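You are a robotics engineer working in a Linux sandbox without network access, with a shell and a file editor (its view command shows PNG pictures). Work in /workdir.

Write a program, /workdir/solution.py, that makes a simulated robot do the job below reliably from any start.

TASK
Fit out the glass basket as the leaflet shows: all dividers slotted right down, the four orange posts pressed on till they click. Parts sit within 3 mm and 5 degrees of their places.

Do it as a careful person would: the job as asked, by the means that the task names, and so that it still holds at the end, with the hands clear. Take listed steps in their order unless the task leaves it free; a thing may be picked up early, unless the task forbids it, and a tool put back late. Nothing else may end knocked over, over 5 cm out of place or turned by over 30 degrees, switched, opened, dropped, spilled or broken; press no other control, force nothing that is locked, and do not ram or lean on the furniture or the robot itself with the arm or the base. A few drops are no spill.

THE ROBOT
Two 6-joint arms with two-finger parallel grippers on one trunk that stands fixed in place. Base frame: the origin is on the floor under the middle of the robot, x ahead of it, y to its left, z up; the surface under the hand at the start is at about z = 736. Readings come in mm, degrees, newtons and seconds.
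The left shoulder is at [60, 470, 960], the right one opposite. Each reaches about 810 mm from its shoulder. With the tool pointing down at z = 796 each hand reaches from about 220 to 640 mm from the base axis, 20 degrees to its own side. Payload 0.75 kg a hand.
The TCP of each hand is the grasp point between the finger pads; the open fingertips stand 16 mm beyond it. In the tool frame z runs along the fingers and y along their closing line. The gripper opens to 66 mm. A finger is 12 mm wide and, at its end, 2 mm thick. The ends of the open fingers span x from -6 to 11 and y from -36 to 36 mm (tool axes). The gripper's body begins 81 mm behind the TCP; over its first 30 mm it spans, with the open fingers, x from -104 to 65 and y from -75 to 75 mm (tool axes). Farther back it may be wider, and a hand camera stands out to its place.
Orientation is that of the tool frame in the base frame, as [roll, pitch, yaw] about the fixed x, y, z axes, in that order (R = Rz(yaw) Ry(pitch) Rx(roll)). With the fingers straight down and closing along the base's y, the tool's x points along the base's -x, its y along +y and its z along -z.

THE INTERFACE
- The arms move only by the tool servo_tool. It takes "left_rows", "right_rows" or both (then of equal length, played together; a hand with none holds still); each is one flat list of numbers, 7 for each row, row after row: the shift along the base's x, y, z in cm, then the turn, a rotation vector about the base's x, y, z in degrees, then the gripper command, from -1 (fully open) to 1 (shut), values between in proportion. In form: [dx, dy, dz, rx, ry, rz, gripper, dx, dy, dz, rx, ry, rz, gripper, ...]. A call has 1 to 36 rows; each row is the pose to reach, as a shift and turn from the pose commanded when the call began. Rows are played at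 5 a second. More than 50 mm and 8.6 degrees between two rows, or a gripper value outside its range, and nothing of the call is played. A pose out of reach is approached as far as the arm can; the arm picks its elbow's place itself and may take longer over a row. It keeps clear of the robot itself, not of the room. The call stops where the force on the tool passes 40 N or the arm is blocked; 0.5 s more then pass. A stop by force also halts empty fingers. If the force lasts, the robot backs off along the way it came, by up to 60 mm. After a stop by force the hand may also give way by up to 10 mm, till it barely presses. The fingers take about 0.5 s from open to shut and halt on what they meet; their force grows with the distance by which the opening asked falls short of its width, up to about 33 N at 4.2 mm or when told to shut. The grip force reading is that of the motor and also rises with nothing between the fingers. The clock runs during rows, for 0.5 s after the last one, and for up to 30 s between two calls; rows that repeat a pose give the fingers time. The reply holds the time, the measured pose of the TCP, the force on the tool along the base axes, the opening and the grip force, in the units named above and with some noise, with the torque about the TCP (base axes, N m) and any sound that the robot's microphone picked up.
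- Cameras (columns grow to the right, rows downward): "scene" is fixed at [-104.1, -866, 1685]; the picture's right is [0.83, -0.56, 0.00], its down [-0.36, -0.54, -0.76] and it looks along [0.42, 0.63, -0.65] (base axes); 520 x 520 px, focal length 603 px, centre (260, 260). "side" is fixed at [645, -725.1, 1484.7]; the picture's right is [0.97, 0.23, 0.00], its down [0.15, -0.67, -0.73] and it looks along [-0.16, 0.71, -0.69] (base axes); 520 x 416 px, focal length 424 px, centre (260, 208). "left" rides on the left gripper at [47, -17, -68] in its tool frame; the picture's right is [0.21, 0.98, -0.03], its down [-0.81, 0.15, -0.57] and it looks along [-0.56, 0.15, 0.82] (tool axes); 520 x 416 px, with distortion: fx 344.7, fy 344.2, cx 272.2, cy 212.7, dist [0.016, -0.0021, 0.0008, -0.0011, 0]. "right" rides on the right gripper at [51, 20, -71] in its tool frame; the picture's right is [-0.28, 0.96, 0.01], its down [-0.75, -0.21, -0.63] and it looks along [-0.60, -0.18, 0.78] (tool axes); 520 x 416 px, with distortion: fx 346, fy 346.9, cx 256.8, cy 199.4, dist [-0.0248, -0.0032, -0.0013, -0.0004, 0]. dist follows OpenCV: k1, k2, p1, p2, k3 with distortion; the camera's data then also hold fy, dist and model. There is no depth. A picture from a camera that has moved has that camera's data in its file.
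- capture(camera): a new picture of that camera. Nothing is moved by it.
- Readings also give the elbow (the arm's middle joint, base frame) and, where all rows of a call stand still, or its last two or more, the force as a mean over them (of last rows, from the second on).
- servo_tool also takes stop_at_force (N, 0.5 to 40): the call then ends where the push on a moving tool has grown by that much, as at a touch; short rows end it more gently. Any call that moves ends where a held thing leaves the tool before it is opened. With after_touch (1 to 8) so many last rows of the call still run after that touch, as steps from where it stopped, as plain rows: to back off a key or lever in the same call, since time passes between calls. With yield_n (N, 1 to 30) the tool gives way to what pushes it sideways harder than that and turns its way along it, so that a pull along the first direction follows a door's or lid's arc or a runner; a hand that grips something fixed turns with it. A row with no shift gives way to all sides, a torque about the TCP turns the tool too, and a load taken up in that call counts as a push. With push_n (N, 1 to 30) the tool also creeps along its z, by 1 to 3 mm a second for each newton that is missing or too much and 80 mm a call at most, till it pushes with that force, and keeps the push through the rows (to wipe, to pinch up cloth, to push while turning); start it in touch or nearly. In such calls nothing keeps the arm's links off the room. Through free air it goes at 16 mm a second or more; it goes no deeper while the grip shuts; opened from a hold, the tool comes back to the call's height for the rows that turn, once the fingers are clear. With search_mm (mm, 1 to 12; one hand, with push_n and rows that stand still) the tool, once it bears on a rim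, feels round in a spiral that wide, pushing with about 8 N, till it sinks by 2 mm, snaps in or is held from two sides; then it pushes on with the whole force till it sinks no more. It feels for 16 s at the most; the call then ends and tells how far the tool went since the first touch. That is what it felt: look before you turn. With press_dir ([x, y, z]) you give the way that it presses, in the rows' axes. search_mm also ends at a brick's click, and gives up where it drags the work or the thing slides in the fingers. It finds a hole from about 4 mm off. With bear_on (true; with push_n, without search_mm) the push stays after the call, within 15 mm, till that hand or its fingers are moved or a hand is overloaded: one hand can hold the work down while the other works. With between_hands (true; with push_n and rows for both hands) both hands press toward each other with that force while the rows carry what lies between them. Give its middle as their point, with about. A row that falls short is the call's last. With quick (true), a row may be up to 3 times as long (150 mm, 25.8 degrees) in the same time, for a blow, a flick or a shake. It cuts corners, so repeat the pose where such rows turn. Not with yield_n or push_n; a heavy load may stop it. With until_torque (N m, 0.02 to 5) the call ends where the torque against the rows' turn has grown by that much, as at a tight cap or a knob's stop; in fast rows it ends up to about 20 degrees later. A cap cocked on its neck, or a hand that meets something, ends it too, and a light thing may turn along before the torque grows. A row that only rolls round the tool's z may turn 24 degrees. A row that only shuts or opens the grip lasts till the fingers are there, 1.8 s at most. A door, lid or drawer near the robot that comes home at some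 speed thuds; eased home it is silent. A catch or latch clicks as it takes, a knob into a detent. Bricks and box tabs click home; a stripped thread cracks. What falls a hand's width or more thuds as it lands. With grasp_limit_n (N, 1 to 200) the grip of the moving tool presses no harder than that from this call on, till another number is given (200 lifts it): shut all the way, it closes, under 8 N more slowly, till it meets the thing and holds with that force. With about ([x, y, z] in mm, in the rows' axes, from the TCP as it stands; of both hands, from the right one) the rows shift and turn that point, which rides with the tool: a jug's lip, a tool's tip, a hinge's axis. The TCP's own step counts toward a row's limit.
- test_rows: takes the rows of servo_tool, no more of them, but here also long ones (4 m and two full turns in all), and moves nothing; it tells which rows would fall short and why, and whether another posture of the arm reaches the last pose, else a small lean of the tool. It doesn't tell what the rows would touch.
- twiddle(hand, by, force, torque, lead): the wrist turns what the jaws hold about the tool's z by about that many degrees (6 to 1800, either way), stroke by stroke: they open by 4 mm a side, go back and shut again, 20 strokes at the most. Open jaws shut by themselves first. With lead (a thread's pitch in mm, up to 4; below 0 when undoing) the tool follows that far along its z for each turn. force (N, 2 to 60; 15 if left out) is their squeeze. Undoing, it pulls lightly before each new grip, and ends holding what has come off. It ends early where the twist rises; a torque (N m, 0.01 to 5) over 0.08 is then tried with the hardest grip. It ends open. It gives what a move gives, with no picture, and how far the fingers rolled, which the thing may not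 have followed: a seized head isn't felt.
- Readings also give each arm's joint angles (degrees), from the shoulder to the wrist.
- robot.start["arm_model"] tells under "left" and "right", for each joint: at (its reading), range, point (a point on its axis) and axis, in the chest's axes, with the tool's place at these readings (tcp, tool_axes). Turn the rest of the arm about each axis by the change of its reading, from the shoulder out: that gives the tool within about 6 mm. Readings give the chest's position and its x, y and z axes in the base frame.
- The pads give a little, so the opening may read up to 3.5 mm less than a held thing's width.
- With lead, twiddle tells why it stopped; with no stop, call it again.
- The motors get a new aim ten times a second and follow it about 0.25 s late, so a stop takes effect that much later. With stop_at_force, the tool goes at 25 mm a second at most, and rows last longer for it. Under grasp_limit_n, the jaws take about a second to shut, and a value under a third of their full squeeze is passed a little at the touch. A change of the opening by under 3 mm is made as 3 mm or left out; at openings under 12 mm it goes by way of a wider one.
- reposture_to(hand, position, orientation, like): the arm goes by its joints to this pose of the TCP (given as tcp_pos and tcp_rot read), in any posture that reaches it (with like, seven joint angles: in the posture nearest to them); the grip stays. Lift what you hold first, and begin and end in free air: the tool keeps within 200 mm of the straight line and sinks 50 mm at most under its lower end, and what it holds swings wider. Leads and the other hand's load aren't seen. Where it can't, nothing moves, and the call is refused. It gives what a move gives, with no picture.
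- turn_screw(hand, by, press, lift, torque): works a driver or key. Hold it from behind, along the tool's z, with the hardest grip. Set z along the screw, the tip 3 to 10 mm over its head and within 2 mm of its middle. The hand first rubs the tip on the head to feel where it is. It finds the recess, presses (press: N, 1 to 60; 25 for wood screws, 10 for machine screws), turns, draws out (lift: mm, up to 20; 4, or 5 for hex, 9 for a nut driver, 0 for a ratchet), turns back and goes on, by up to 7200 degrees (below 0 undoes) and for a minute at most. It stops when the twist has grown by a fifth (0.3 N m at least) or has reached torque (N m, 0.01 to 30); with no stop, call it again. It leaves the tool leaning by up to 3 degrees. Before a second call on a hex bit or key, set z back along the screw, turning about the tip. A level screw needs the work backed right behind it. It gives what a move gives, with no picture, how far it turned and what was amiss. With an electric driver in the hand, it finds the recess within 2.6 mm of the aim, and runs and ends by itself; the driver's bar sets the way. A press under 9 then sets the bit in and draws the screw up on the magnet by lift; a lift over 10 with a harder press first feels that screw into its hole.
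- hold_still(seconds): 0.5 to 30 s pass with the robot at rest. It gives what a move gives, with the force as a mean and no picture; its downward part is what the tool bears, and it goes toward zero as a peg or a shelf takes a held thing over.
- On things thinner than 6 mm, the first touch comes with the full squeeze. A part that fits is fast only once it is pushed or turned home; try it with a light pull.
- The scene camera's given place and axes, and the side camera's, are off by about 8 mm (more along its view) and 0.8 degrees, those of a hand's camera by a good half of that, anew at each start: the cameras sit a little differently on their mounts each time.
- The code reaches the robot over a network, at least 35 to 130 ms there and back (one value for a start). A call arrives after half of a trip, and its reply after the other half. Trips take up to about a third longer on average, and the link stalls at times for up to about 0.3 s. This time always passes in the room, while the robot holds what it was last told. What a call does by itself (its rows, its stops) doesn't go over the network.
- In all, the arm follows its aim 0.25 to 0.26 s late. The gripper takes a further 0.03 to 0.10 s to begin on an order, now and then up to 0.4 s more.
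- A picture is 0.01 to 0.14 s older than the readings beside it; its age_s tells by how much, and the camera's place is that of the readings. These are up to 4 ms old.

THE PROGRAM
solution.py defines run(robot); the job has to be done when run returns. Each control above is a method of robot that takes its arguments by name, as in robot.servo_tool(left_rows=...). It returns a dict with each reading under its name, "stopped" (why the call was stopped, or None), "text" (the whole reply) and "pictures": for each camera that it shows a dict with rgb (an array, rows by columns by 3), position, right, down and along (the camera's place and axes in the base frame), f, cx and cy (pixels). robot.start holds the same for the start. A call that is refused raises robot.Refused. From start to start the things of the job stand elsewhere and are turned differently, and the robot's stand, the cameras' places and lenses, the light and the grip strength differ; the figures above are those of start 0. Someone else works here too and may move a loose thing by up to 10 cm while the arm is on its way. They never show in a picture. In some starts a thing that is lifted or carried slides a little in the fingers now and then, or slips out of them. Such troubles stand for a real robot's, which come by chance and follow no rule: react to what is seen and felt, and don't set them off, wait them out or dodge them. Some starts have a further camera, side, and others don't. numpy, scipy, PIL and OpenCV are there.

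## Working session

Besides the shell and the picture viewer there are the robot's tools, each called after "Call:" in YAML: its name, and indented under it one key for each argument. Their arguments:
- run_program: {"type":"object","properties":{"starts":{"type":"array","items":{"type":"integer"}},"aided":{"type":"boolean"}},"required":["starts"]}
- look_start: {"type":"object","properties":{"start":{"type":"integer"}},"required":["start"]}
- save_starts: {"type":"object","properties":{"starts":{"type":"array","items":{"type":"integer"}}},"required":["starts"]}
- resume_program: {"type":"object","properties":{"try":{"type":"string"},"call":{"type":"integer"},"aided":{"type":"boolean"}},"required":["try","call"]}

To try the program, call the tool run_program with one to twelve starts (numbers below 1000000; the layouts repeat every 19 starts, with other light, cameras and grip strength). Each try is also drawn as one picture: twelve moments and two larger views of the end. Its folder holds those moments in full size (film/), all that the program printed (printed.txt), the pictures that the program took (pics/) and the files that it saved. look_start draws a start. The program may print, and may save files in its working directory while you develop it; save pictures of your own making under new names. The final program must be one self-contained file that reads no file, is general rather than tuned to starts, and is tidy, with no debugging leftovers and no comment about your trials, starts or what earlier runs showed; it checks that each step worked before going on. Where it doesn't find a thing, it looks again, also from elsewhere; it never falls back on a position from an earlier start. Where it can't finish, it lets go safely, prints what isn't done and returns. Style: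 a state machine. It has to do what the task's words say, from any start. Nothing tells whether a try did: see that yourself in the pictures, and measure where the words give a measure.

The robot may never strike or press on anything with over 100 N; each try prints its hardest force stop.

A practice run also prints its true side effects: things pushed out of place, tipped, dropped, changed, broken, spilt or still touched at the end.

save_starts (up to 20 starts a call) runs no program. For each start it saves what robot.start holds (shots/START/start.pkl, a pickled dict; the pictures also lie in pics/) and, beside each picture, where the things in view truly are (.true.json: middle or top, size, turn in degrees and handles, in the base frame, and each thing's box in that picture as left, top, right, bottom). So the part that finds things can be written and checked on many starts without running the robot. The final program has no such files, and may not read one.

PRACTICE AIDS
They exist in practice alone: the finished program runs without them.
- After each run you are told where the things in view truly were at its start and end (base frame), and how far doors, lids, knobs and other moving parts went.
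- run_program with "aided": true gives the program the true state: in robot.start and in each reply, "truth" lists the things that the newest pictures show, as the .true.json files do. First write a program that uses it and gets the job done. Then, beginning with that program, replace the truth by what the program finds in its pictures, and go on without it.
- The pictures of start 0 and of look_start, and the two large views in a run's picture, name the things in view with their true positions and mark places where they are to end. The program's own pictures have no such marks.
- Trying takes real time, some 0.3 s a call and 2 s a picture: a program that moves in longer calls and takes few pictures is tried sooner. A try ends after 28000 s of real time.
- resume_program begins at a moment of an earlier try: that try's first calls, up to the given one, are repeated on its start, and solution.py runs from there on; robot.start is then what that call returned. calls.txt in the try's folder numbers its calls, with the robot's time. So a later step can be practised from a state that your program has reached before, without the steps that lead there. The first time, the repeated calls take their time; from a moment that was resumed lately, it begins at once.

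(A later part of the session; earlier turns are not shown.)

Call:
run_program:
  starts: [136,137,138,139,140,141,142,143,144,145,146,147]

```text
start 136: the program ran to its end; ended at 708 s after 421 calls; force stops 0; side effects: none; picture: runs/026_start136/film.png
truly, at the start (base frame, mm): beige glass basket middle [548.0, 9.0, 791.0], turned -95.0 degrees; grey divider middle [557.0, 461.0, 782.0], turned -169.0 degrees; blue divider middle [534.0, -253.0, 782.0], turned 176.0 degrees; grey divider middle [557.0, 405.0, 782.0], turned -179.0 degrees; blue divider middle [530.0, -309.0, 782.0], turned 176.0 degrees; grey divider middle [558.0, 350.0, 782.0], turned -179.0 degrees; blue divider middle [527.0, -364.0, 782.0], turned 176.0 degrees; grey divider middle [559.0, 294.0, 782.0], turned -179.0 degrees; blue divider middle [521.0, -431.0, 782.0], turned 177.0 degrees; orange stacking post middle [413.0, -330.0, 776.0], turned 114.0 degrees; orange stacking post middle [687.0, 380.0, 776.0], turned -92.0 degrees; orange stacking post middle [657.0, -345.0, 776.0], turned 58.0 degrees; black drain tray middle [529.0, -336.0, 759.0], turned -94.0 degrees; black drain tray middle [558.0, 378.0, 759.0], turned -89.0 degrees
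truly, at the end (base frame, mm): beige glass basket middle [545.0, 4.0, 791.0], turned -94.0 degrees; grey divider middle [553.0, 108.0, 786.0], turned 176.0 degrees; blue divider middle [580.0, 2.0, 786.0], turned -94.0 degrees; grey divider middle [548.0, 39.0, 786.0], turned 176.0 degrees; blue divider middle [649.0, -3.0, 786.0], turned -94.0 degrees; grey divider middle [537.0, -99.0, 786.0], turned -4.0 degrees; blue divider middle [511.0, 7.0, 786.0], turned -94.0 degrees; grey divider middle [543.0, -30.0, 786.0], turned 176.0 degrees; blue divider middle [442.0, 12.0, 786.0], turned -94.0 degrees; orange stacking post middle [391.0, 182.0, 845.0], turned 132.0 degrees; orange stacking post middle [367.0, -149.0, 845.0], turned -145.0 degrees; orange stacking post middle [723.0, 158.0, 845.0], turned -51.0 degrees; orange stacking post middle [699.0, -174.0, 845.0], turned 40.0 degrees; black drain tray middle [529.0, -336.0, 759.0], turned -94.0 degrees; black drain tray middle [558.0, 378.0, 759.0], turned -89.0 degrees; new white cartridge middle [608.0, -518.0, 784.0], turned -93.0 degrees

start 137: the program ran to its end; ended at 624 s after 395 calls; force stops 0; side effects: none; picture: runs/026_start137/film.png
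truly, at the start (base frame, mm): beige glass basket middle [437.0, 17.0, 790.0], turned -84.0 degrees; grey divider middle [475.0, -218.0, 781.0], turned -176.0 degrees; blue divider middle [479.0, -251.0, 781.0], turned 7.0 degrees; grey divider middle [484.0, -325.0, 781.0], turned 4.0 degrees; blue divider middle [420.0, 384.0, 781.0], turned -5.0 degrees; grey divider middle [424.0, 451.0, 781.0], turned -4.0 degrees; blue divider middle [488.0, -379.0, 781.0], turned 5.0 degrees; grey divider middle [410.0, 276.0, 781.0], turned 174.0 degrees; blue divider middle [415.0, 330.0, 781.0], turned -5.0 degrees; orange stacking post middle [305.0, 367.0, 775.0], turned -11.0 degrees; orange stacking post middle [344.0, -309.0, 775.0], turned -87.0 degrees; orange stacking post middle [542.0, 345.0, 775.0], turned 167.0 degrees; orange stacking post middle [602.0, -282.0, 775.0], turned 1.0 degrees; black drain tray middle [482.0, -298.0, 759.0], turned -85.0 degrees; new white cartridge middle [590.0, -474.0, 784.0], turned -85.0 degrees; black drain tray middle [418.0, 357.0, 759.0], turned -96.0 degrees
truly, at the end (base frame, mm): beige glass basket middle [435.0, 18.0, 790.0], turned -85.0 degrees; grey divider middle [438.0, -16.0, 785.0], turned -175.0 degrees; blue divider middle [402.0, 15.0, 785.0], turned 95.0 degrees; grey divider middle [444.0, -82.0, 785.0], turned 5.0 degrees; blue divider middle [468.0, 21.0, 785.0], turned -85.0 degrees; grey divider middle [426.0, 118.0, 785.0], turned 5.0 degrees; blue divider middle [335.0, 9.0, 785.0], turned 95.0 degrees; grey divider middle [432.0, 51.0, 785.0], turned -175.0 degrees; blue divider middle [536.0, 27.0, 785.0], turned -85.0 degrees; orange stacking post middle [260.0, 164.0, 843.0], turned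 -35.0 degrees; orange stacking post middle [289.0, -157.0, 843.0], turned -157.0 degrees; orange stacking post middle [581.0, 193.0, 843.0], turned -157.0 degrees; orange stacking post middle [610.0, -128.0, 843.0], turned -21.0 degrees; black drain tray middle [418.0, 356.0, 759.0], turned -96.0 degrees; black drain tray middle [482.0, -299.0, 759.0], turned -85.0 degrees; new white cartridge middle [590.0, -474.0, 784.0], turned -85.0 degrees

start 138: the program ran to its end; ended at 726 s after 430 calls; force stops 0; side effects: none; picture: runs/026_start138/film.png
truly, at the start (base frame, mm): beige glass basket middle [432.0, 110.0, 783.0], turned -163.0 degrees; grey divider middle [361.0, 484.0, 775.0], turned -159.0 degrees; blue divider middle [486.0, -156.0, 775.0], turned -164.0 degrees; grey divider middle [370.0, 452.0, 775.0], turned -161.0 degrees; blue divider middle [500.0, -204.0, 775.0], turned -164.0 degrees; grey divider middle [387.0, 404.0, 775.0], turned -161.0 degrees; blue divider middle [522.0, -264.0, 775.0], turned -168.0 degrees; grey divider middle [403.0, 357.0, 775.0], turned -161.0 degrees; blue divider middle [528.0, -300.0, 775.0], turned -172.0 degrees; orange stacking post middle [268.0, 389.0, 769.0], turned 39.0 degrees; orange stacking post middle [395.0, -260.0, 769.0], turned 32.0 degrees; orange stacking post middle [488.0, 466.0, 769.0], turned -69.0 degrees; orange stacking post middle [590.0, -204.0, 769.0], turned 41.0 degrees; black drain tray middle [507.0, -228.0, 755.0], turned -74.0 degrees; black drain tray middle [378.0, 428.0, 755.0], turned -71.0 degrees
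truly, at the end (base frame, mm): beige glass basket middle [429.0, 109.0, 783.0], turned -163.0 degrees; grey divider middle [402.0, 199.0, 779.0], turned -163.0 degrees; blue divider middle [400.0, 100.0, 779.0], turned -73.0 degrees; grey divider middle [420.0, 139.0, 779.0], turned -163.0 degrees; blue divider middle [340.0, 81.0, 779.0], turned -73.0 degrees; grey divider middle [438.0, 80.0, 779.0], turned -163.0 degrees; blue divider middle [459.0, 118.0, 779.0], turned -73.0 degrees; grey divider middle [457.0, 20.0, 779.0], turned -163.0 degrees; blue divider middle [519.0, 137.0, 779.0], turned -73.0 degrees; orange stacking post middle [527.0, 297.0, 832.0], turned 130.0 degrees; orange stacking post middle [331.0, -79.0, 832.0], turned -26.0 degrees; orange stacking post middle [617.0, 11.0, 832.0], turned -157.0 degrees; orange stacking post middle [241.0, 208.0, 832.0], turned 90.0 degrees; black drain tray middle [378.0, 427.0, 755.0], turned -71.0 degrees; black drain tray middle [507.0, -227.0, 755.0], turned -74.0 degrees; new white cartridge middle [628.0, -374.0, 780.0], turned -77.0 degrees
slotting: the part has not entered its seat

start 139: the program ran to its end; ended at 777 s after 440 calls; force stops 0; side effects: none; picture: runs/026_start139/film.png
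truly, at the start (base frame, mm): beige glass basket middle [461.0, 61.0, 774.0], turned 7.0 degrees; grey divider middle [399.0, 539.0, 766.0], turned 12.0 degrees; blue divider middle [465.0, -190.0, 766.0], turned -172.0 degrees; grey divider middle [400.0, 489.0, 766.0], turned -172.0 degrees; blue divider middle [473.0, -245.0, 766.0], turned -172.0 degrees; grey divider middle [406.0, 428.0, 766.0], turned -177.0 degrees; blue divider middle [481.0, -300.0, 766.0], turned -172.0 degrees; grey divider middle [409.0, 372.0, 766.0], turned -177.0 degrees; blue divider middle [489.0, -356.0, 766.0], turned -172.0 degrees; orange stacking post middle [275.0, 448.0, 759.0], turned 147.0 degrees; orange stacking post middle [349.0, -292.0, 759.0], turned -76.0 degrees; orange stacking post middle [542.0, 470.0, 759.0], turned -63.0 degrees; orange stacking post middle [605.0, -254.0, 759.0], turned 156.0 degrees; black drain tray middle [477.0, -273.0, 743.0], turned -82.0 degrees; black drain tray middle [404.0, 456.0, 743.0], turned -87.0 degrees
truly, at the end (base frame, mm): beige glass basket middle [457.0, 63.0, 774.0], turned 7.0 degrees; grey divider middle [445.0, 166.0, 770.0], turned 7.0 degrees; blue divider middle [492.0, 67.0, 770.0], turned -83.0 degrees; grey divider middle [453.0, 98.0, 770.0], turned -173.0 degrees; blue divider middle [423.0, 60.0, 770.0], turned -83.0 degrees; grey divider middle [461.0, 29.0, 770.0], turned -173.0 degrees; blue divider middle [354.0, 51.0, 770.0], turned -83.0 degrees; grey divider middle [470.0, -40.0, 770.0], turned -173.0 degrees; blue divider middle [560.0, 76.0, 770.0], turned -83.0 degrees; orange stacking post middle [272.0, 208.0, 829.0], turned -133.0 degrees; orange stacking post middle [312.0, -122.0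, 829.0], turned -24.0 degrees; orange stacking post middle [602.0, 248.0, 829.0], turned -130.0 degrees; orange stacking post middle [642.0, -82.0, 829.0], turned -152.0 degrees; black drain tray middle [404.0, 456.0, 743.0], turned -87.0 degrees; black drain tray middle [477.0, -272.0, 743.0], turned -82.0 degrees; new white cartridge middle [588.0, -418.0, 767.0], turned -83.0 degrees
slotting: the part has not entered its seat
slotting: the part in the hand is not in sight

start 140: the program ran to its end; ended at 697 s after 411 calls; force stops 0; side effects: none; picture: runs/026_start140/film.png
truly, at the start (base frame, mm): beige glass basket middle [455.0, 26.0, 786.0], turned -85.0 degrees; grey divider middle [456.0, 423.0, 778.0], turned -175.0 degrees; blue divider middle [459.0, -231.0, 778.0], turned -171.0 degrees; grey divider middle [461.0, 369.0, 778.0], turned -175.0 degrees; blue divider middle [467.0, -284.0, 778.0], turned -171.0 degrees; grey divider middle [465.0, 315.0, 778.0], turned -175.0 degrees; blue divider middle [475.0, -337.0, 778.0], turned -171.0 degrees; grey divider middle [470.0, 261.0, 778.0], turned -175.0 degrees; blue divider middle [483.0, -391.0, 778.0], turned -171.0 degrees; orange stacking post middle [338.0, 332.0, 772.0], turned 68.0 degrees; orange stacking post middle [348.0, -329.0, 772.0], turned 23.0 degrees; orange stacking post middle [587.0, 352.0, 772.0], turned 131.0 degrees; orange stacking post middle [589.0, -292.0, 772.0], turned -98.0 degrees; black drain tray middle [463.0, 342.0, 756.0], turned -85.0 degrees; black drain tray middle [471.0, -311.0, 756.0], turned -81.0 degrees
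truly, at the end (base frame, mm): beige glass basket middle [453.0, 26.0, 786.0], turned -85.0 degrees; grey divider middle [445.0, 127.0, 782.0], turned -175.0 degrees; blue divider middle [487.0, 29.0, 782.0], turned -85.0 degrees; grey divider middle [451.0, 60.0, 782.0], turned -175.0 degrees; blue divider middle [421.0, 24.0, 782.0], turned -85.0 degrees; grey divider middle [462.0, -74.0, 782.0], turned 5.0 degrees; blue divider middle [354.0, 19.0, 782.0], turned -85.0 degrees; grey divider middle [456.0, -7.0, 782.0], turned -175.0 degrees; blue divider middle [553.0, 35.0, 782.0], turned -85.0 degrees; orange stacking post middle [280.0, 173.0, 839.0], turned 151.0 degrees; orange stacking post middle [306.0, -147.0, 839.0], turned 73.0 degrees; orange stacking post middle [601.0, 200.0, 839.0], turned 151.0 degrees; orange stacking post middle [627.0, -121.0, 839.0], turned -48.0 degrees; black drain tray middle [463.0, 342.0, 756.0], turned -85.0 degrees; black drain tray middle [471.0, -311.0, 756.0], turned -81.0 degrees; new white cartridge middle [577.0, -495.0, 780.0], turned -86.0 degrees

start 141: the program ran to its end; ended at 654 s after 395 calls; force stops 0; side effects: none; picture: runs/026_start141/film.png
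truly, at the start (base frame, mm): beige glass basket middle [496.0, 93.0, 775.0], turned -94.0 degrees; grey divider middle [429.0, 471.0, 767.0], turned 7.0 degrees; blue divider middle [475.0, -150.0, 767.0], turned 178.0 degrees; grey divider middle [429.0, 438.0, 767.0], turned -174.0 degrees; blue divider middle [474.0, -213.0, 767.0], turned 176.0 degrees; grey divider middle [434.0, 389.0, 767.0], turned -174.0 degrees; blue divider middle [470.0, -263.0, 767.0], turned 176.0 degrees; grey divider middle [439.0, 351.0, 767.0], turned -177.0 degrees; blue divider middle [467.0, -313.0, 767.0], turned 176.0 degrees; orange stacking post middle [316.0, 401.0, 761.0], turned 54.0 degrees; orange stacking post middle [357.0, -230.0, 761.0], turned 162.0 degrees; orange stacking post middle [547.0, 426.0, 761.0], turned -105.0 degrees; orange stacking post middle [588.0, -246.0, 761.0], turned 84.0 degrees; black drain tray middle [432.0, 413.0, 746.0], turned -84.0 degrees; black drain tray middle [472.0, -238.0, 746.0], turned -94.0 degrees
truly, at the end (base frame, mm): beige glass basket middle [493.0, 93.0, 775.0], turned -94.0 degrees; grey divider middle [500.0, 186.0, 771.0], turned -4.0 degrees; blue divider middle [401.0, 99.0, 771.0], turned -94.0 degrees; grey divider middle [496.0, 124.0, 771.0], turned 176.0 degrees; blue divider middle [463.0, 95.0, 771.0], turned -94.0 degrees; grey divider middle [491.0, 62.0, 771.0], turned 176.0 degrees; blue divider middle [586.0, 85.0, 771.0], turned -94.0 degrees; grey divider middle [487.0, 0.0, 771.0], turned 176.0 degrees; blue divider middle [524.0, 91.0, 771.0], turned -94.0 degrees; orange stacking post middle [355.0, 252.0, 823.0], turned 155.0 degrees; orange stacking post middle [334.0, -46.0, 823.0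], turned -143.0 degrees; orange stacking post middle [632.0, -67.0, 823.0], turned 66.0 degrees; black drain tray middle [432.0, 411.0, 746.0], turned -83.0 degrees; black drain tray middle [472.0, -238.0, 746.0], turned -94.0 degrees; new white cartridge middle [579.0, -403.0, 772.0], turned -85.0 degrees; red cross handle middle [609.0, -524.0, 830.0], turned -85.0 degrees

start 142: the program ran to its end; ended at 702 s after 405 calls; force stops 0; side effects: none; picture: runs/026_start142/film.png
truly, at the start (base frame, mm): beige glass basket middle [419.0, 140.0, 775.0], turned -82.0 degrees; grey divider middle [379.0, 539.0, 766.0], turned -179.0 degrees; blue divider middle [507.0, -118.0, 766.0], turned 178.0 degrees; grey divider middle [381.0, 487.0, 766.0], turned -179.0 degrees; blue divider middle [505.0, -170.0, 766.0], turned 178.0 degrees; grey divider middle [382.0, 436.0, 766.0], turned -179.0 degrees; blue divider middle [504.0, -221.0, 766.0], turned 178.0 degrees; grey divider middle [383.0, 385.0, 766.0], turned -179.0 degrees; blue divider middle [502.0, -272.0, 766.0], turned 178.0 degrees; orange stacking post middle [376.0, -190.0, 761.0], turned 74.0 degrees; orange stacking post middle [500.0, 464.0, 761.0], turned 60.0 degrees; orange stacking post middle [624.0, -199.0, 761.0], turned -73.0 degrees; black drain tray middle [505.0, -195.0, 746.0], turned -92.0 degrees; black drain tray middle [381.0, 462.0, 746.0], turned -89.0 degrees
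truly, at the end (base frame, mm): beige glass basket middle [416.0, 140.0, 775.0], turned -83.0 degrees; grey divider middle [404.0, 235.0, 770.0], turned -173.0 degrees; blue divider middle [385.0, 136.0, 770.0], turned -83.0 degrees; grey divider middle [412.0, 172.0, 770.0], turned -173.0 degrees; blue divider middle [511.0, 152.0, 770.0], turned -83.0 degrees; grey divider middle [420.0, 109.0, 770.0], turned -173.0 degrees; blue divider middle [321.0, 128.0, 770.0], turned -83.0 degrees; grey divider middle [428.0, 46.0, 770.0], turned -173.0 degrees; blue divider middle [448.0, 145.0, 770.0], turned -83.0 degrees; orange stacking post middle [244.0, 272.0, 825.0], turned 87.0 degrees; orange stacking post middle [284.0, -32.0, 825.0], turned -176.0 degrees; orange stacking post middle [548.0, 312.0, 825.0], turned -11.0 degrees; orange stacking post middle [588.0, 8.0, 825.0], turned -81.0 degrees; black drain tray middle [381.0, 462.0, 746.0], turned -89.0 degrees; black drain tray middle [505.0, -194.0, 746.0], turned -92.0 degrees; new white cartridge middle [589.0, -399.0, 771.0], turned -82.0 degrees

start 143: the program ran to its end; ended at 715 s after 420 calls; force stops 0; side effects: none; picture: runs/026_start143/film.png
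truly, at the start (base frame, mm): beige glass basket middle [536.0, 30.0, 788.0], turned -98.0 degrees; grey divider middle [600.0, 447.0, 779.0], turned 167.0 degrees; blue divider middle [520.0, -233.0, 779.0], turned 176.0 degrees; grey divider middle [588.0, 393.0, 779.0], turned 167.0 degrees; blue divider middle [515.0, -303.0, 779.0], turned -180.0 degrees; grey divider middle [575.0, 339.0, 779.0], turned 167.0 degrees; blue divider middle [515.0, -358.0, 779.0], turned 0.0 degrees; grey divider middle [563.0, 284.0, 779.0], turned 167.0 degrees; blue divider middle [515.0, -414.0, 779.0], turned 0.0 degrees; orange stacking post middle [456.0, 395.0, 773.0], turned -98.0 degrees; orange stacking post middle [386.0, -331.0, 773.0], turned -90.0 degrees; orange stacking post middle [707.0, 337.0, 773.0], turned -15.0 degrees; orange stacking post middle [644.0, -330.0, 773.0], turned -54.0 degrees; black drain tray middle [515.0, -330.0, 757.0], turned -90.0 degrees
truly, at the end (base frame, mm): beige glass basket middle [533.0, 24.0, 788.0], turned -98.0 degrees; grey divider middle [547.0, 127.0, 784.0], turned 172.0 degrees; blue divider middle [636.0, 11.0, 784.0], turned -98.0 degrees; grey divider middle [538.0, 58.0, 784.0], turned 172.0 degrees; blue divider middle [500.0, 28.0, 784.0], turned -98.0 degrees; grey divider middle [529.0, -10.0, 784.0], turned 173.0 degrees; blue divider middle [568.0, 20.0, 784.0], turned 82.0 degrees; grey divider middle [520.0, -79.0, 784.0], turned -7.0 degrees; blue divider middle [431.0, 38.0, 784.0], turned 82.0 degrees; orange stacking post middle [347.0, -119.0, 843.0], turned -145.0 degrees; orange stacking post middle [720.0, 167.0, 843.0], turned -22.0 degrees; orange stacking post middle [677.0, -163.0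, 843.0], turned -46.0 degrees; black drain tray middle [515.0, -330.0, 757.0], turned -90.0 degrees; black drain tray middle [581.0, 365.0, 757.0], turned -103.0 degrees; new white cartridge middle [585.0, -512.0, 781.0], turned -96.0 degrees; red cross handle middle [592.0, -637.0, 839.0], turned -96.0 degrees

start 144: the program ran to its end; ended at 750 s after 458 calls; force stops 0; side effects: none; picture: runs/026_start144/film.png
truly, at the start (base frame, mm): beige glass basket middle [500.0, 9.0, 774.0], turned -79.0 degrees; grey divider middle [403.0, 425.0, 766.0], turned -171.0 degrees; blue divider middle [480.0, -296.0, 766.0], turned -171.0 degrees; grey divider middle [406.0, 386.0, 766.0], turned -176.0 degrees; blue divider middle [481.0, -333.0, 766.0], turned -171.0 degrees; grey divider middle [419.0, 319.0, 766.0], turned -171.0 degrees; blue divider middle [498.0, -402.0, 766.0], turned -171.0 degrees; grey divider middle [427.0, 266.0, 766.0], turned -171.0 degrees; blue divider middle [506.0, -455.0, 766.0], turned 1.0 degrees; orange stacking post middle [303.0, 336.0, 760.0], turned 72.0 degrees; orange stacking post middle [384.0, -391.0, 760.0], turned 169.0 degrees; orange stacking post middle [538.0, 364.0, 760.0], turned -109.0 degrees; orange stacking post middle [632.0, -335.0, 760.0], turned 78.0 degrees; black drain tray middle [415.0, 346.0, 744.0], turned -81.0 degrees; black drain tray middle [493.0, -375.0, 744.0], turned -81.0 degrees
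truly, at the end (base frame, mm): beige glass basket middle [496.0, 6.0, 774.0], turned -79.0 degrees; grey divider middle [477.0, 104.0, 770.0], turned -169.0 degrees; blue divider middle [464.0, 0.0, 770.0], turned -79.0 degrees; grey divider middle [490.0, 38.0, 770.0], turned -169.0 degrees; blue divider middle [399.0, -13.0, 770.0], turned -79.0 degrees; grey divider middle [516.0, -92.0, 770.0], turned 11.0 degrees; blue divider middle [595.0, 25.0, 770.0], turned -79.0 degrees; grey divider middle [503.0, -27.0, 770.0], turned -169.0 degrees; blue divider middle [530.0, 12.0, 770.0], turned 101.0 degrees; orange stacking post middle [309.0, 133.0, 827.0], turned 75.0 degrees; orange stacking post middle [370.0, -182.0, 827.0], turned -177.0 degrees; orange stacking post middle [623.0, 193.0, 827.0], turned -158.0 degrees; orange stacking post middle [684.0, -121.0, 827.0], turned 75.0 degrees; black drain tray middle [415.0, 346.0, 744.0], turned -81.0 degrees; black drain tray middle [493.0, -376.0, 744.0], turned -81.0 degrees; new white cartridge middle [615.0, -511.0, 769.0], turned -82.0 degrees
slotting: the part has not entered its seat

start 145: the program ran to its end; ended at 686 s after 419 calls; force stops 0; side effects: none; picture: runs/026_start145/film.png
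truly, at the start (base frame, mm): beige glass basket middle [463.0, 25.0, 777.0], turned -76.0 degrees; grey divider middle [423.0, 418.0, 769.0], turned -169.0 degrees; blue divider middle [536.0, -245.0, 769.0], turned -163.0 degrees; grey divider middle [429.0, 379.0, 769.0], turned -169.0 degrees; blue divider middle [548.0, -281.0, 769.0], turned -165.0 degrees; grey divider middle [440.0, 326.0, 769.0], turned -169.0 degrees; blue divider middle [563.0, -333.0, 769.0], turned -165.0 degrees; grey divider middle [449.0, 288.0, 769.0], turned -165.0 degrees; blue divider middle [585.0, -396.0, 769.0], turned -166.0 degrees; orange stacking post middle [311.0, 328.0, 763.0], turned 3.0 degrees; orange stacking post middle [444.0, -340.0, 763.0], turned -107.0 degrees; orange stacking post middle [558.0, 377.0, 763.0], turned -27.0 degrees; orange stacking post middle [666.0, -276.0, 763.0], turned 180.0 degrees; black drain tray middle [434.0, 352.0, 747.0], turned -79.0 degrees; black drain tray middle [556.0, -307.0, 747.0], turned -75.0 degrees
truly, at the end (base frame, mm): beige glass basket middle [462.0, 24.0, 777.0], turned -76.0 degrees; grey divider middle [438.0, 122.0, 773.0], turned -166.0 degrees; blue divider middle [364.0, 0.0, 773.0], turned -76.0 degrees; grey divider middle [470.0, -9.0, 773.0], turned -166.0 degrees; blue divider middle [430.0, 16.0, 773.0], turned -76.0 degrees; grey divider middle [487.0, -74.0, 773.0], turned 14.0 degrees; blue divider middle [495.0, 32.0, 773.0], turned -76.0 degrees; grey divider middle [454.0, 57.0, 773.0], turned -166.0 degrees; blue divider middle [561.0, 48.0, 773.0], turned -76.0 degrees; orange stacking post middle [266.0, 142.0, 830.0], turned -43.0 degrees; orange stacking post middle [344.0,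 -172.0, 830.0], turned -66.0 degrees; orange stacking post middle [580.0, 220.0, 830.0], turned -13.0 degrees; orange stacking post middle [658.0, -94.0, 830.0], turned 165.0 degrees; black drain tray middle [435.0, 352.0, 747.0], turned -79.0 degrees; black drain tray middle [556.0, -307.0, 747.0], turned -74.0 degrees; new white cartridge middle [647.0, -475.0, 771.0], turned -79.0 degrees

start 146: the program ran to its end; ended at 727 s after 428 calls; force stops 0; side effects: none; picture: runs/026_start146/film.png
truly, at the start (base frame, mm): beige glass basket middle [482.0, -137.0, 792.0], turned -97.0 degrees; grey divider middle [541.0, 271.0, 783.0], turned 172.0 degrees; blue divider middle [464.0, -412.0, 783.0], turned 175.0 degrees; grey divider middle [459.0, -467.0, 783.0], turned 176.0 degrees; blue divider middle [533.0, 216.0, 783.0], turned 172.0 degrees; grey divider middle [455.0, -523.0, 783.0], turned -4.0 degrees; blue divider middle [525.0, 161.0, 783.0], turned -8.0 degrees; grey divider middle [521.0, 124.0, 783.0], turned 176.0 degrees; blue divider middle [447.0, -573.0, 783.0], turned 180.0 degrees; orange stacking post middle [394.0, 206.0, 777.0], turned -52.0 degrees; orange stacking post middle [328.0, -485.0, 777.0], turned -129.0 degrees; orange stacking post middle [668.0, 169.0, 777.0], turned -9.0 degrees; orange stacking post middle [586.0, -506.0, 777.0], turned 69.0 degrees; black drain tray middle [529.0, 188.0, 760.0], turned -98.0 degrees; black drain tray middle [457.0, -495.0, 760.0], turned -95.0 degrees
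truly, at the end (base frame, mm): beige glass basket middle [480.0, -136.0, 792.0], turned -98.0 degrees; grey divider middle [494.0, -33.0, 787.0], turned 172.0 degrees; blue divider middle [447.0, -131.0, 787.0], turned -98.0 degrees; grey divider middle [476.0, -170.0, 787.0], turned 172.0 degrees; blue divider middle [584.0, -149.0, 787.0], turned 82.0 degrees; grey divider middle [467.0, -239.0, 787.0], turned -8.0 degrees; blue divider middle [378.0, -123.0, 787.0], turned -98.0 degrees; grey divider middle [485.0, -101.0, 787.0], turned 172.0 degrees; blue divider middle [515.0, -140.0, 787.0], turned -98.0 degrees; orange stacking post middle [337.0, 51.0, 846.0], turned 0.0 degrees; orange stacking post middle [294.0, -279.0, 846.0], turned 164.0 degrees; orange stacking post middle [667.0, 7.0, 846.0], turned -47.0 degrees; orange stacking post middle [623.0, -323.0, 846.0], turned 62.0 degrees; black drain tray middle [457.0, -495.0, 760.0], turned -95.0 degrees; black drain tray middle [529.0, 188.0, 760.0], turned -98.0 degrees; new white cartridge middle [492.0, -668.0, 785.0], turned -100.0 degrees

start 147: the program ran to its end; ended at 677 s after 431 calls; force stops 0; side effects: none; picture: runs/026_start147/film.png
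truly, at the start (base frame, mm): beige glass basket middle [485.0, 3.0, 773.0], turned -91.0 degrees; grey divider middle [480.0, -265.0, 765.0], turned 174.0 degrees; blue divider middle [471.0, 448.0, 765.0], turned 175.0 degrees; grey divider middle [466.0, 397.0, 765.0], turned 175.0 degrees; blue divider middle [457.0, 294.0, 765.0], turned 175.0 degrees; grey divider middle [462.0, 346.0, 765.0], turned 175.0 degrees; blue divider middle [469.0, -353.0, 765.0], turned 174.0 degrees; grey divider middle [475.0, -302.0, 765.0], turned 173.0 degrees; blue divider middle [467.0, -421.0, 765.0], turned 178.0 degrees; orange stacking post middle [345.0, 382.0, 759.0], turned -163.0 degrees; orange stacking post middle [354.0, -314.0, 759.0], turned 131.0 degrees; orange stacking post middle [565.0, 362.0, 759.0], turned -19.0 degrees; orange stacking post middle [591.0, -341.0, 759.0], turned 154.0 degrees; black drain tray middle [464.0, 371.0, 744.0], turned -95.0 degrees; black drain tray middle [472.0, -328.0, 744.0], turned -96.0 degrees
truly, at the end (base frame, mm): beige glass basket middle [482.0, 3.0, 773.0], turned -91.0 degrees; grey divider middle [482.0, -29.0, 769.0], turned 179.0 degrees; blue divider middle [386.0, 5.0, 769.0], turned 89.0 degrees; grey divider middle [483.0, 99.0, 769.0], turned 179.0 degrees; blue divider middle [578.0, 2.0, 769.0], turned 89.0 degrees; grey divider middle [482.0, 35.0, 769.0], turned 179.0 degrees; blue divider middle [514.0, 3.0, 769.0], turned -91.0 degrees; grey divider middle [481.0, -93.0, 769.0], turned 179.0 degrees; blue divider middle [450.0, 4.0, 769.0], turned -91.0 degrees; orange stacking post middle [330.0, 159.0, 823.0], turned 132.0 degrees; orange stacking post middle [326.0, -148.0, 823.0],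 turned -175.0 degrees; orange stacking post middle [638.0, 155.0, 823.0], turned -81.0 degrees; orange stacking post middle [634.0, -152.0, 823.0], turned -162.0 degrees; black drain tray middle [464.0, 371.0, 744.0], turned -95.0 degrees; black drain tray middle [472.0, -327.0, 744.0], turned -96.0 degrees; new white cartridge middle [554.0, -522.0, 769.0], turned -90.0 degrees
checking: the part is not home
```

```bash
cd /workdir; ls runs/026_start141/pics | tail -12; tail -12 runs/026_start141/calls.txt | cut -c1-200; ls runs/026_start141/pics | wc -l; for s in 136 137 138 139 140 141 142 143 144 145 146 147; do echo $s $(grep -ci "snap" runs/026_start$s/calls.txt); done
```

```text
424_right.json
424_right.png
425_left.json
425_left.png
429_right.json
429_right.png
430_left.json
430_left.png
436_left.json
436_left.png
437_right.json
437_right.png
384 634.9 s capture
385 638.0 s servo_tool
386 639.1 s servo_tool
387 640.9 s servo_tool
388 642.5 s servo_tool
389 644.2 s servo_tool
390 644.3 s capture
391 644.4 s capture
392 645.7 s servo_tool
393 646.9 s servo_tool
394 651.9 s servo_tool
395 654.4 s servo_tool
236
136 0
137 0
138 0
139 0
140 0
141 0
142 0
143 0
144 0
145 0
146 0
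147 0
```

View /workdir/runs/026_start141/film.png

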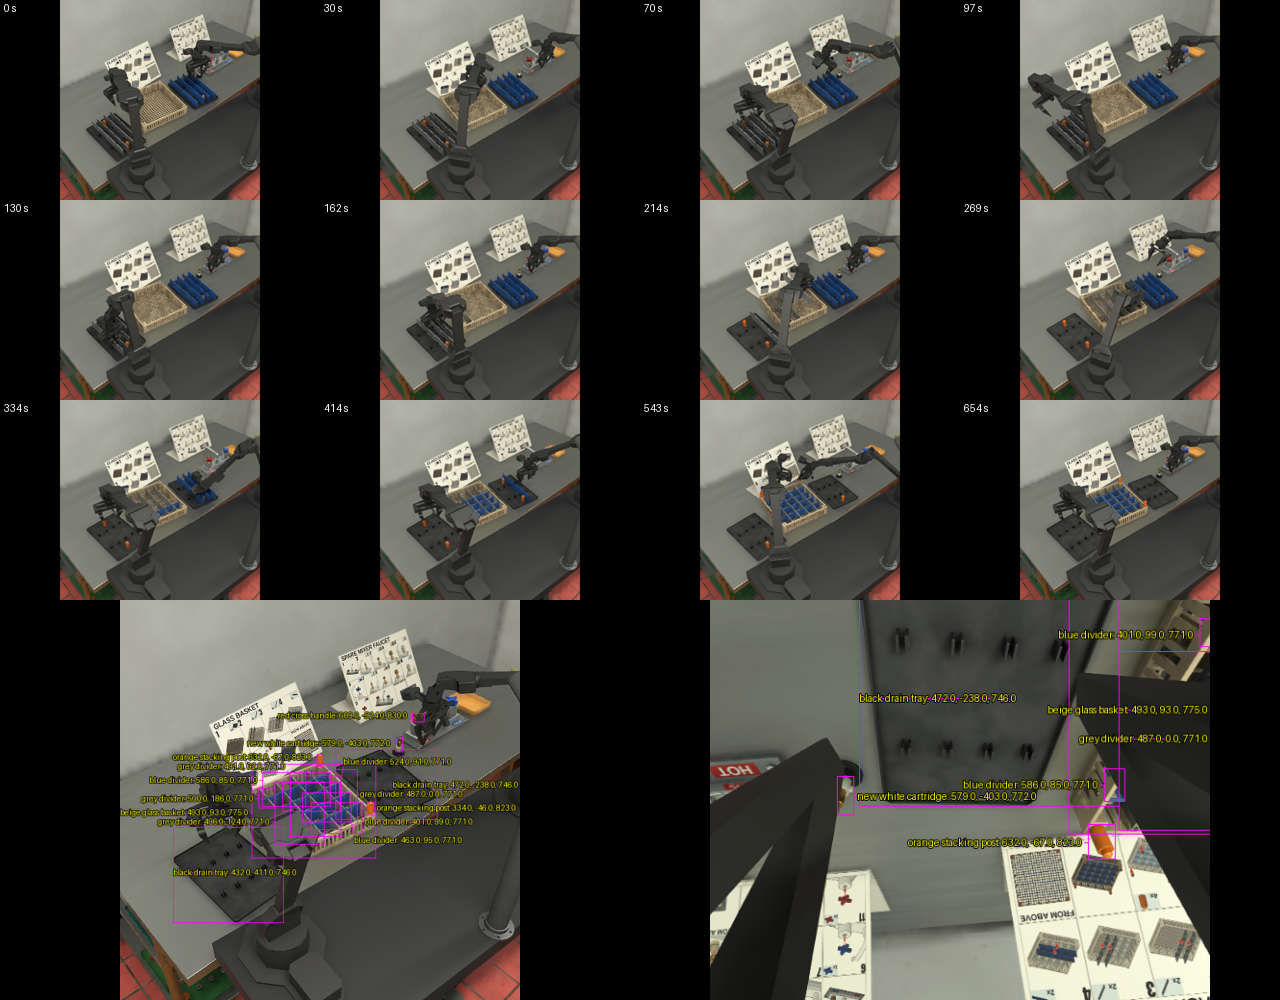

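View /workdir/runs/026_start143/film.png

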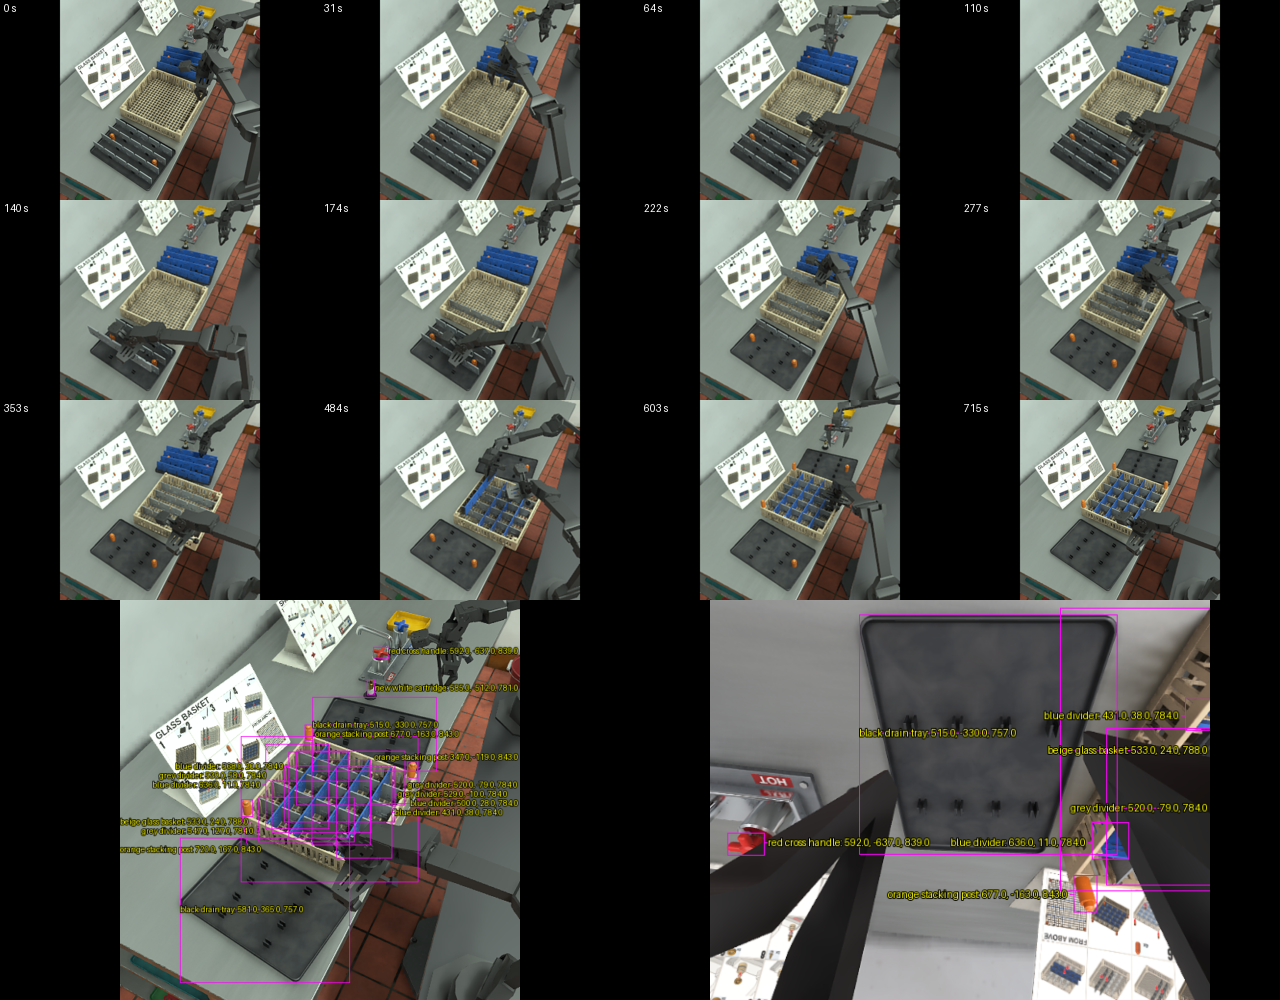

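```bash
cd /workdir && cat > vp.py <<'EOF'
# python3 vp.py cols scale run:lo:hi ...  (indices into the run's pictures)
import sys,glob,cv2,numpy as np
cols=int(sys.argv[1]);sc=float(sys.argv[2]);ims=[]
for a in sys.argv[3:]:
    run,idx=a.split('=');run=run.replace('/','_start');fs=[f for f in sorted(glob.glob(f'runs/{run}/pics/*.png')) if '/000_' not in f]
    for part in idx.split(','):
        sel=fs[slice(*[int(x) if x else None for x in part.split(':')])] if ':' in part else [fs[int(part)]]
        for f in sel:
            im=cv2.resize(cv2.imread(f)[:416],None,fx=sc,fy=sc,interpolation=cv2.INTER_AREA);cv2.putText(im,f'{run[-3:]} #{fs.index(f)} '+f.split('/')[-1][:-4],(4,14),0,0.5,(0,255,255),1);ims.append(im)
while len(ims)%cols: ims.append(0*ims[0])
cv2.imwrite('v/a.png',np.vstack([np.hstack(ims[k:k+cols]) for k in range(0,len(ims),cols)]))
EOF
python3 vp.py 4 0.75 026/141=-22:-18,-2: 026/143=-10:-6,-2:
```

```text
(no output)
```

View /workdir/v/a.png

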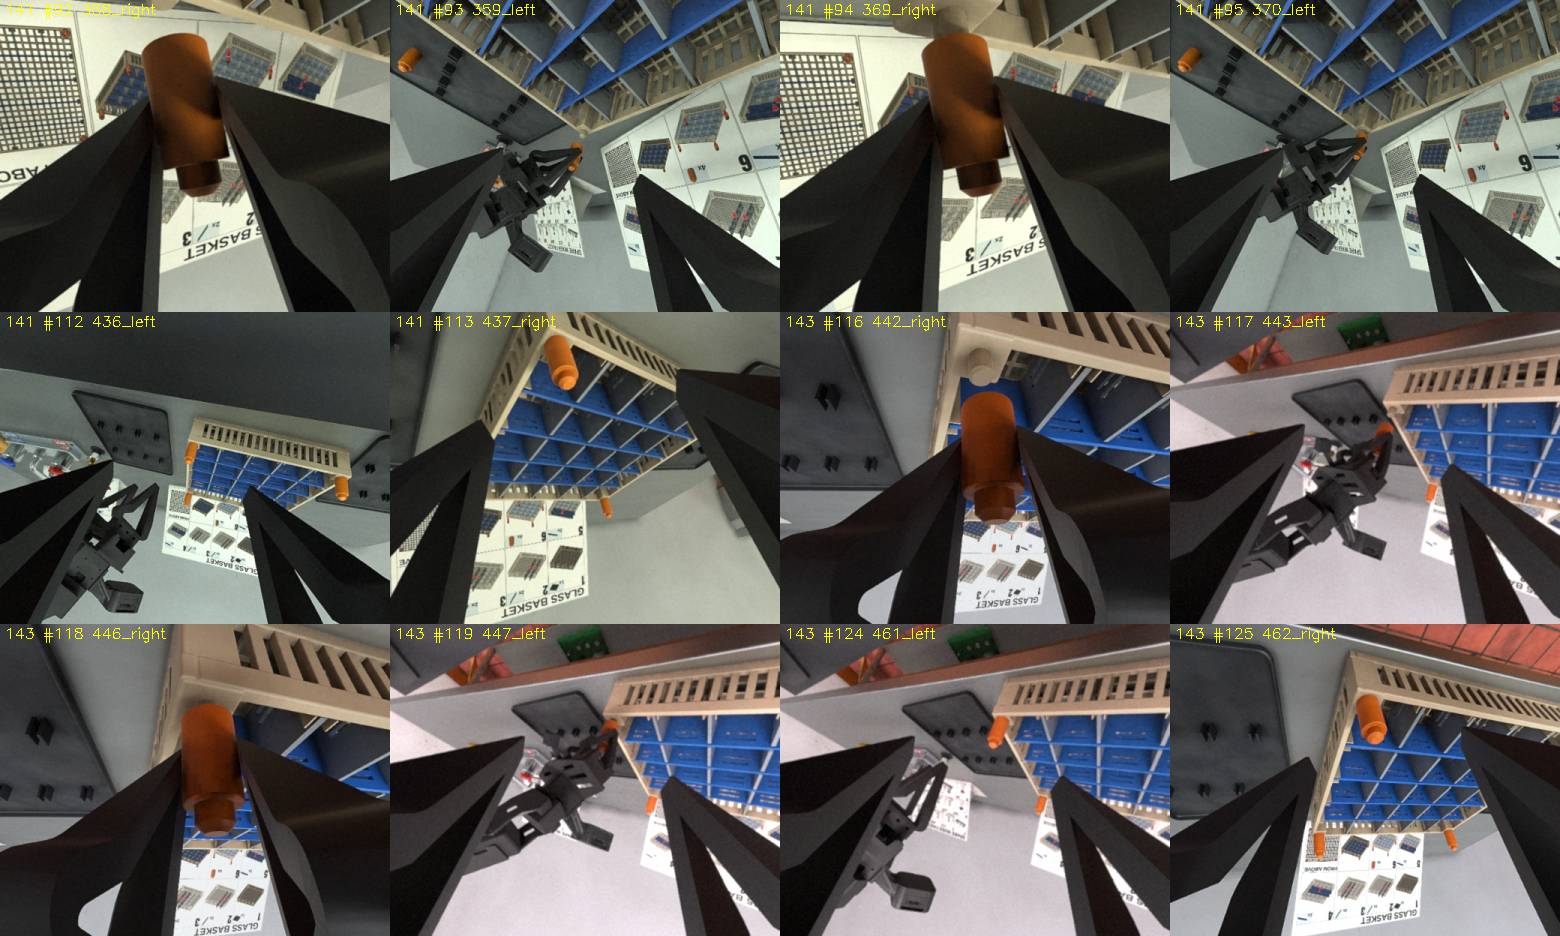

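```bash
cd /workdir && python3 - <<'EOF'
import glob
for s in (138,139,143,144,147):
    fs=[f for f in sorted(glob.glob(f'runs/026_start{s}/pics/*.png')) if '/000_' not in f]
    out='';prev=-9
    for k,f in enumerate(fs):
        n,c=f.split('/')[-1][:-4].split('_');n=int(n)
        if k>=26: out+=(c[0].upper() if n==prev+1 else f' {k}{c[0].upper()}')
        prev=n
    print(s,out)
EOF
python3 vp.py 3 0.9 026/143=111:116
```

```text
138  26L 27LR 29LR 31LR 33L 34LR 36LR 38LR 40L 41LR 43LR 45LR 47L 48LR 50LR 52R 53R 54R 55R 56LR 58LR 60LR 62R 63RL 65RL 67LR 69R 70RL 72RL 74LR 76R 77RL 79LR 81LR 83LR 85R 86RL 88LR 90LR 92LR 94L 95LR 97LR 99LR 101L 102LR 104LR 106LR 108R 109RL 111RL 113LR 115R 116RL 118RL 120LR
139  26L 27LR 29LR 31LR 33L 34LR 36LR 38LR 40L 41LR 43LR 45LR 47L 48LR 50LR 52R 53R 54R 55R 56LR 58R 59R 60R 61R 62LR 64LR 66LR 68R 69RL 71RL 73LR 75R 76RL 78RL 80LR 82R 83RL 85RL 87LR 89R 90RL 92LR 94LR 96LR 98L 99LR 101LR 103LR 105R 106RL 108RL 110LR 112L 113LR 115LR 117LR 119LR 121R 122RL 124RL 126RL 128LR
143  26L 27LR 29LR 31LR 33L 34LR 36LR 38LR 40L 41LR 43LR 45LR 47L 48LR 50RL 52RL 54LR 56LR 58LR 60R 61RL 63RL 65LR 67R 68RL 70RL 72LR 74R 75RL 77RL 79LR 81R 82RL 84RL 86LR 88L 89LR 91LR 93LR 95R 96RL 98RL 100LR 102LR 104LR 106L 107LR 109LR 111LR 113LR 115R 116RL 118RL 120RL 122RL 124LR
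144  26L 27LR 29LR 31LR 33L 34LR 36LR 38LR 40L 41LR 43LR 45LR 47L 48LR 50RL 52RL 54LR 56R 57RL 59RL 61LR 63R 64RL 66RL 68LR 70R 71RL 73LR 75LR 77LR 79R 80RL 82LR 84LR 86R 87R 88R 89R 90LR 92LR 94LR 96L 97LR 99LR 101LR 103R 104RL 106RL 108LR 110L 111LR 113LR 115LR 117R 118RL 120RL 122RL 124RL 126LR
147  26L 27LR 29LR 31LR 33L 34LR 36LR 38LR 40R 41RL 43RL 45LR 47R 48RL 50RL 52LR 54L 55LR 57LR 59L 60R 61R 62RL 64RL 66LR 68L 69L 70L 71L 72R 73R 74R 75R 76L 77L 78L 79L 80R 81R 82R 83R 84R 85RL 87RL 89LR 91L 92LR 94LR 96LR 98L 99LR 101LR 103LR 105R 106RL 108RL 110LR 112L 113LR 115LR 117LR 119R 120RL 122RL 124LR
```

View /workdir/v/a.png

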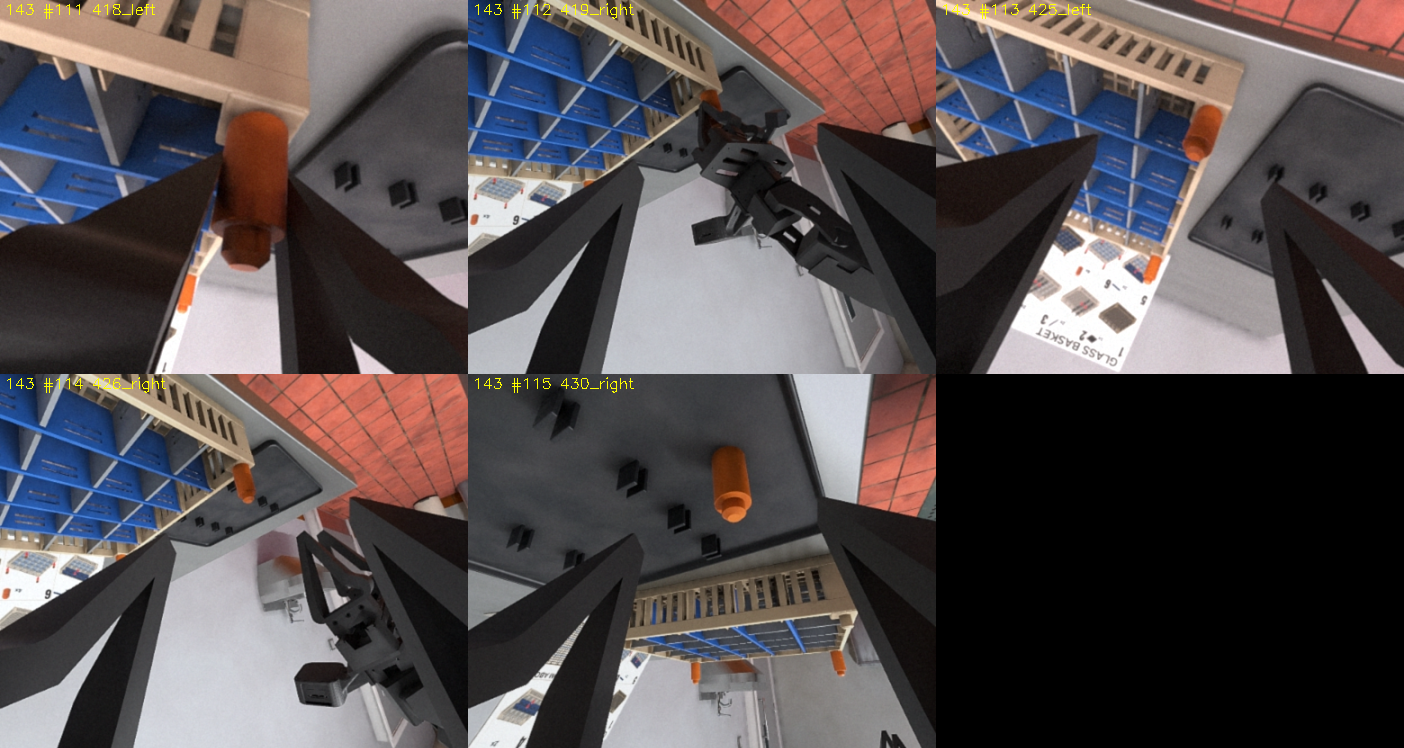

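```bash
cd /workdir && python3 vp.py 4 0.8 026/138=48:52 026/139=48:52,56:58 026/144=82:86 026/147=64:66,66:68,73:75
```

```text
(no output)
```

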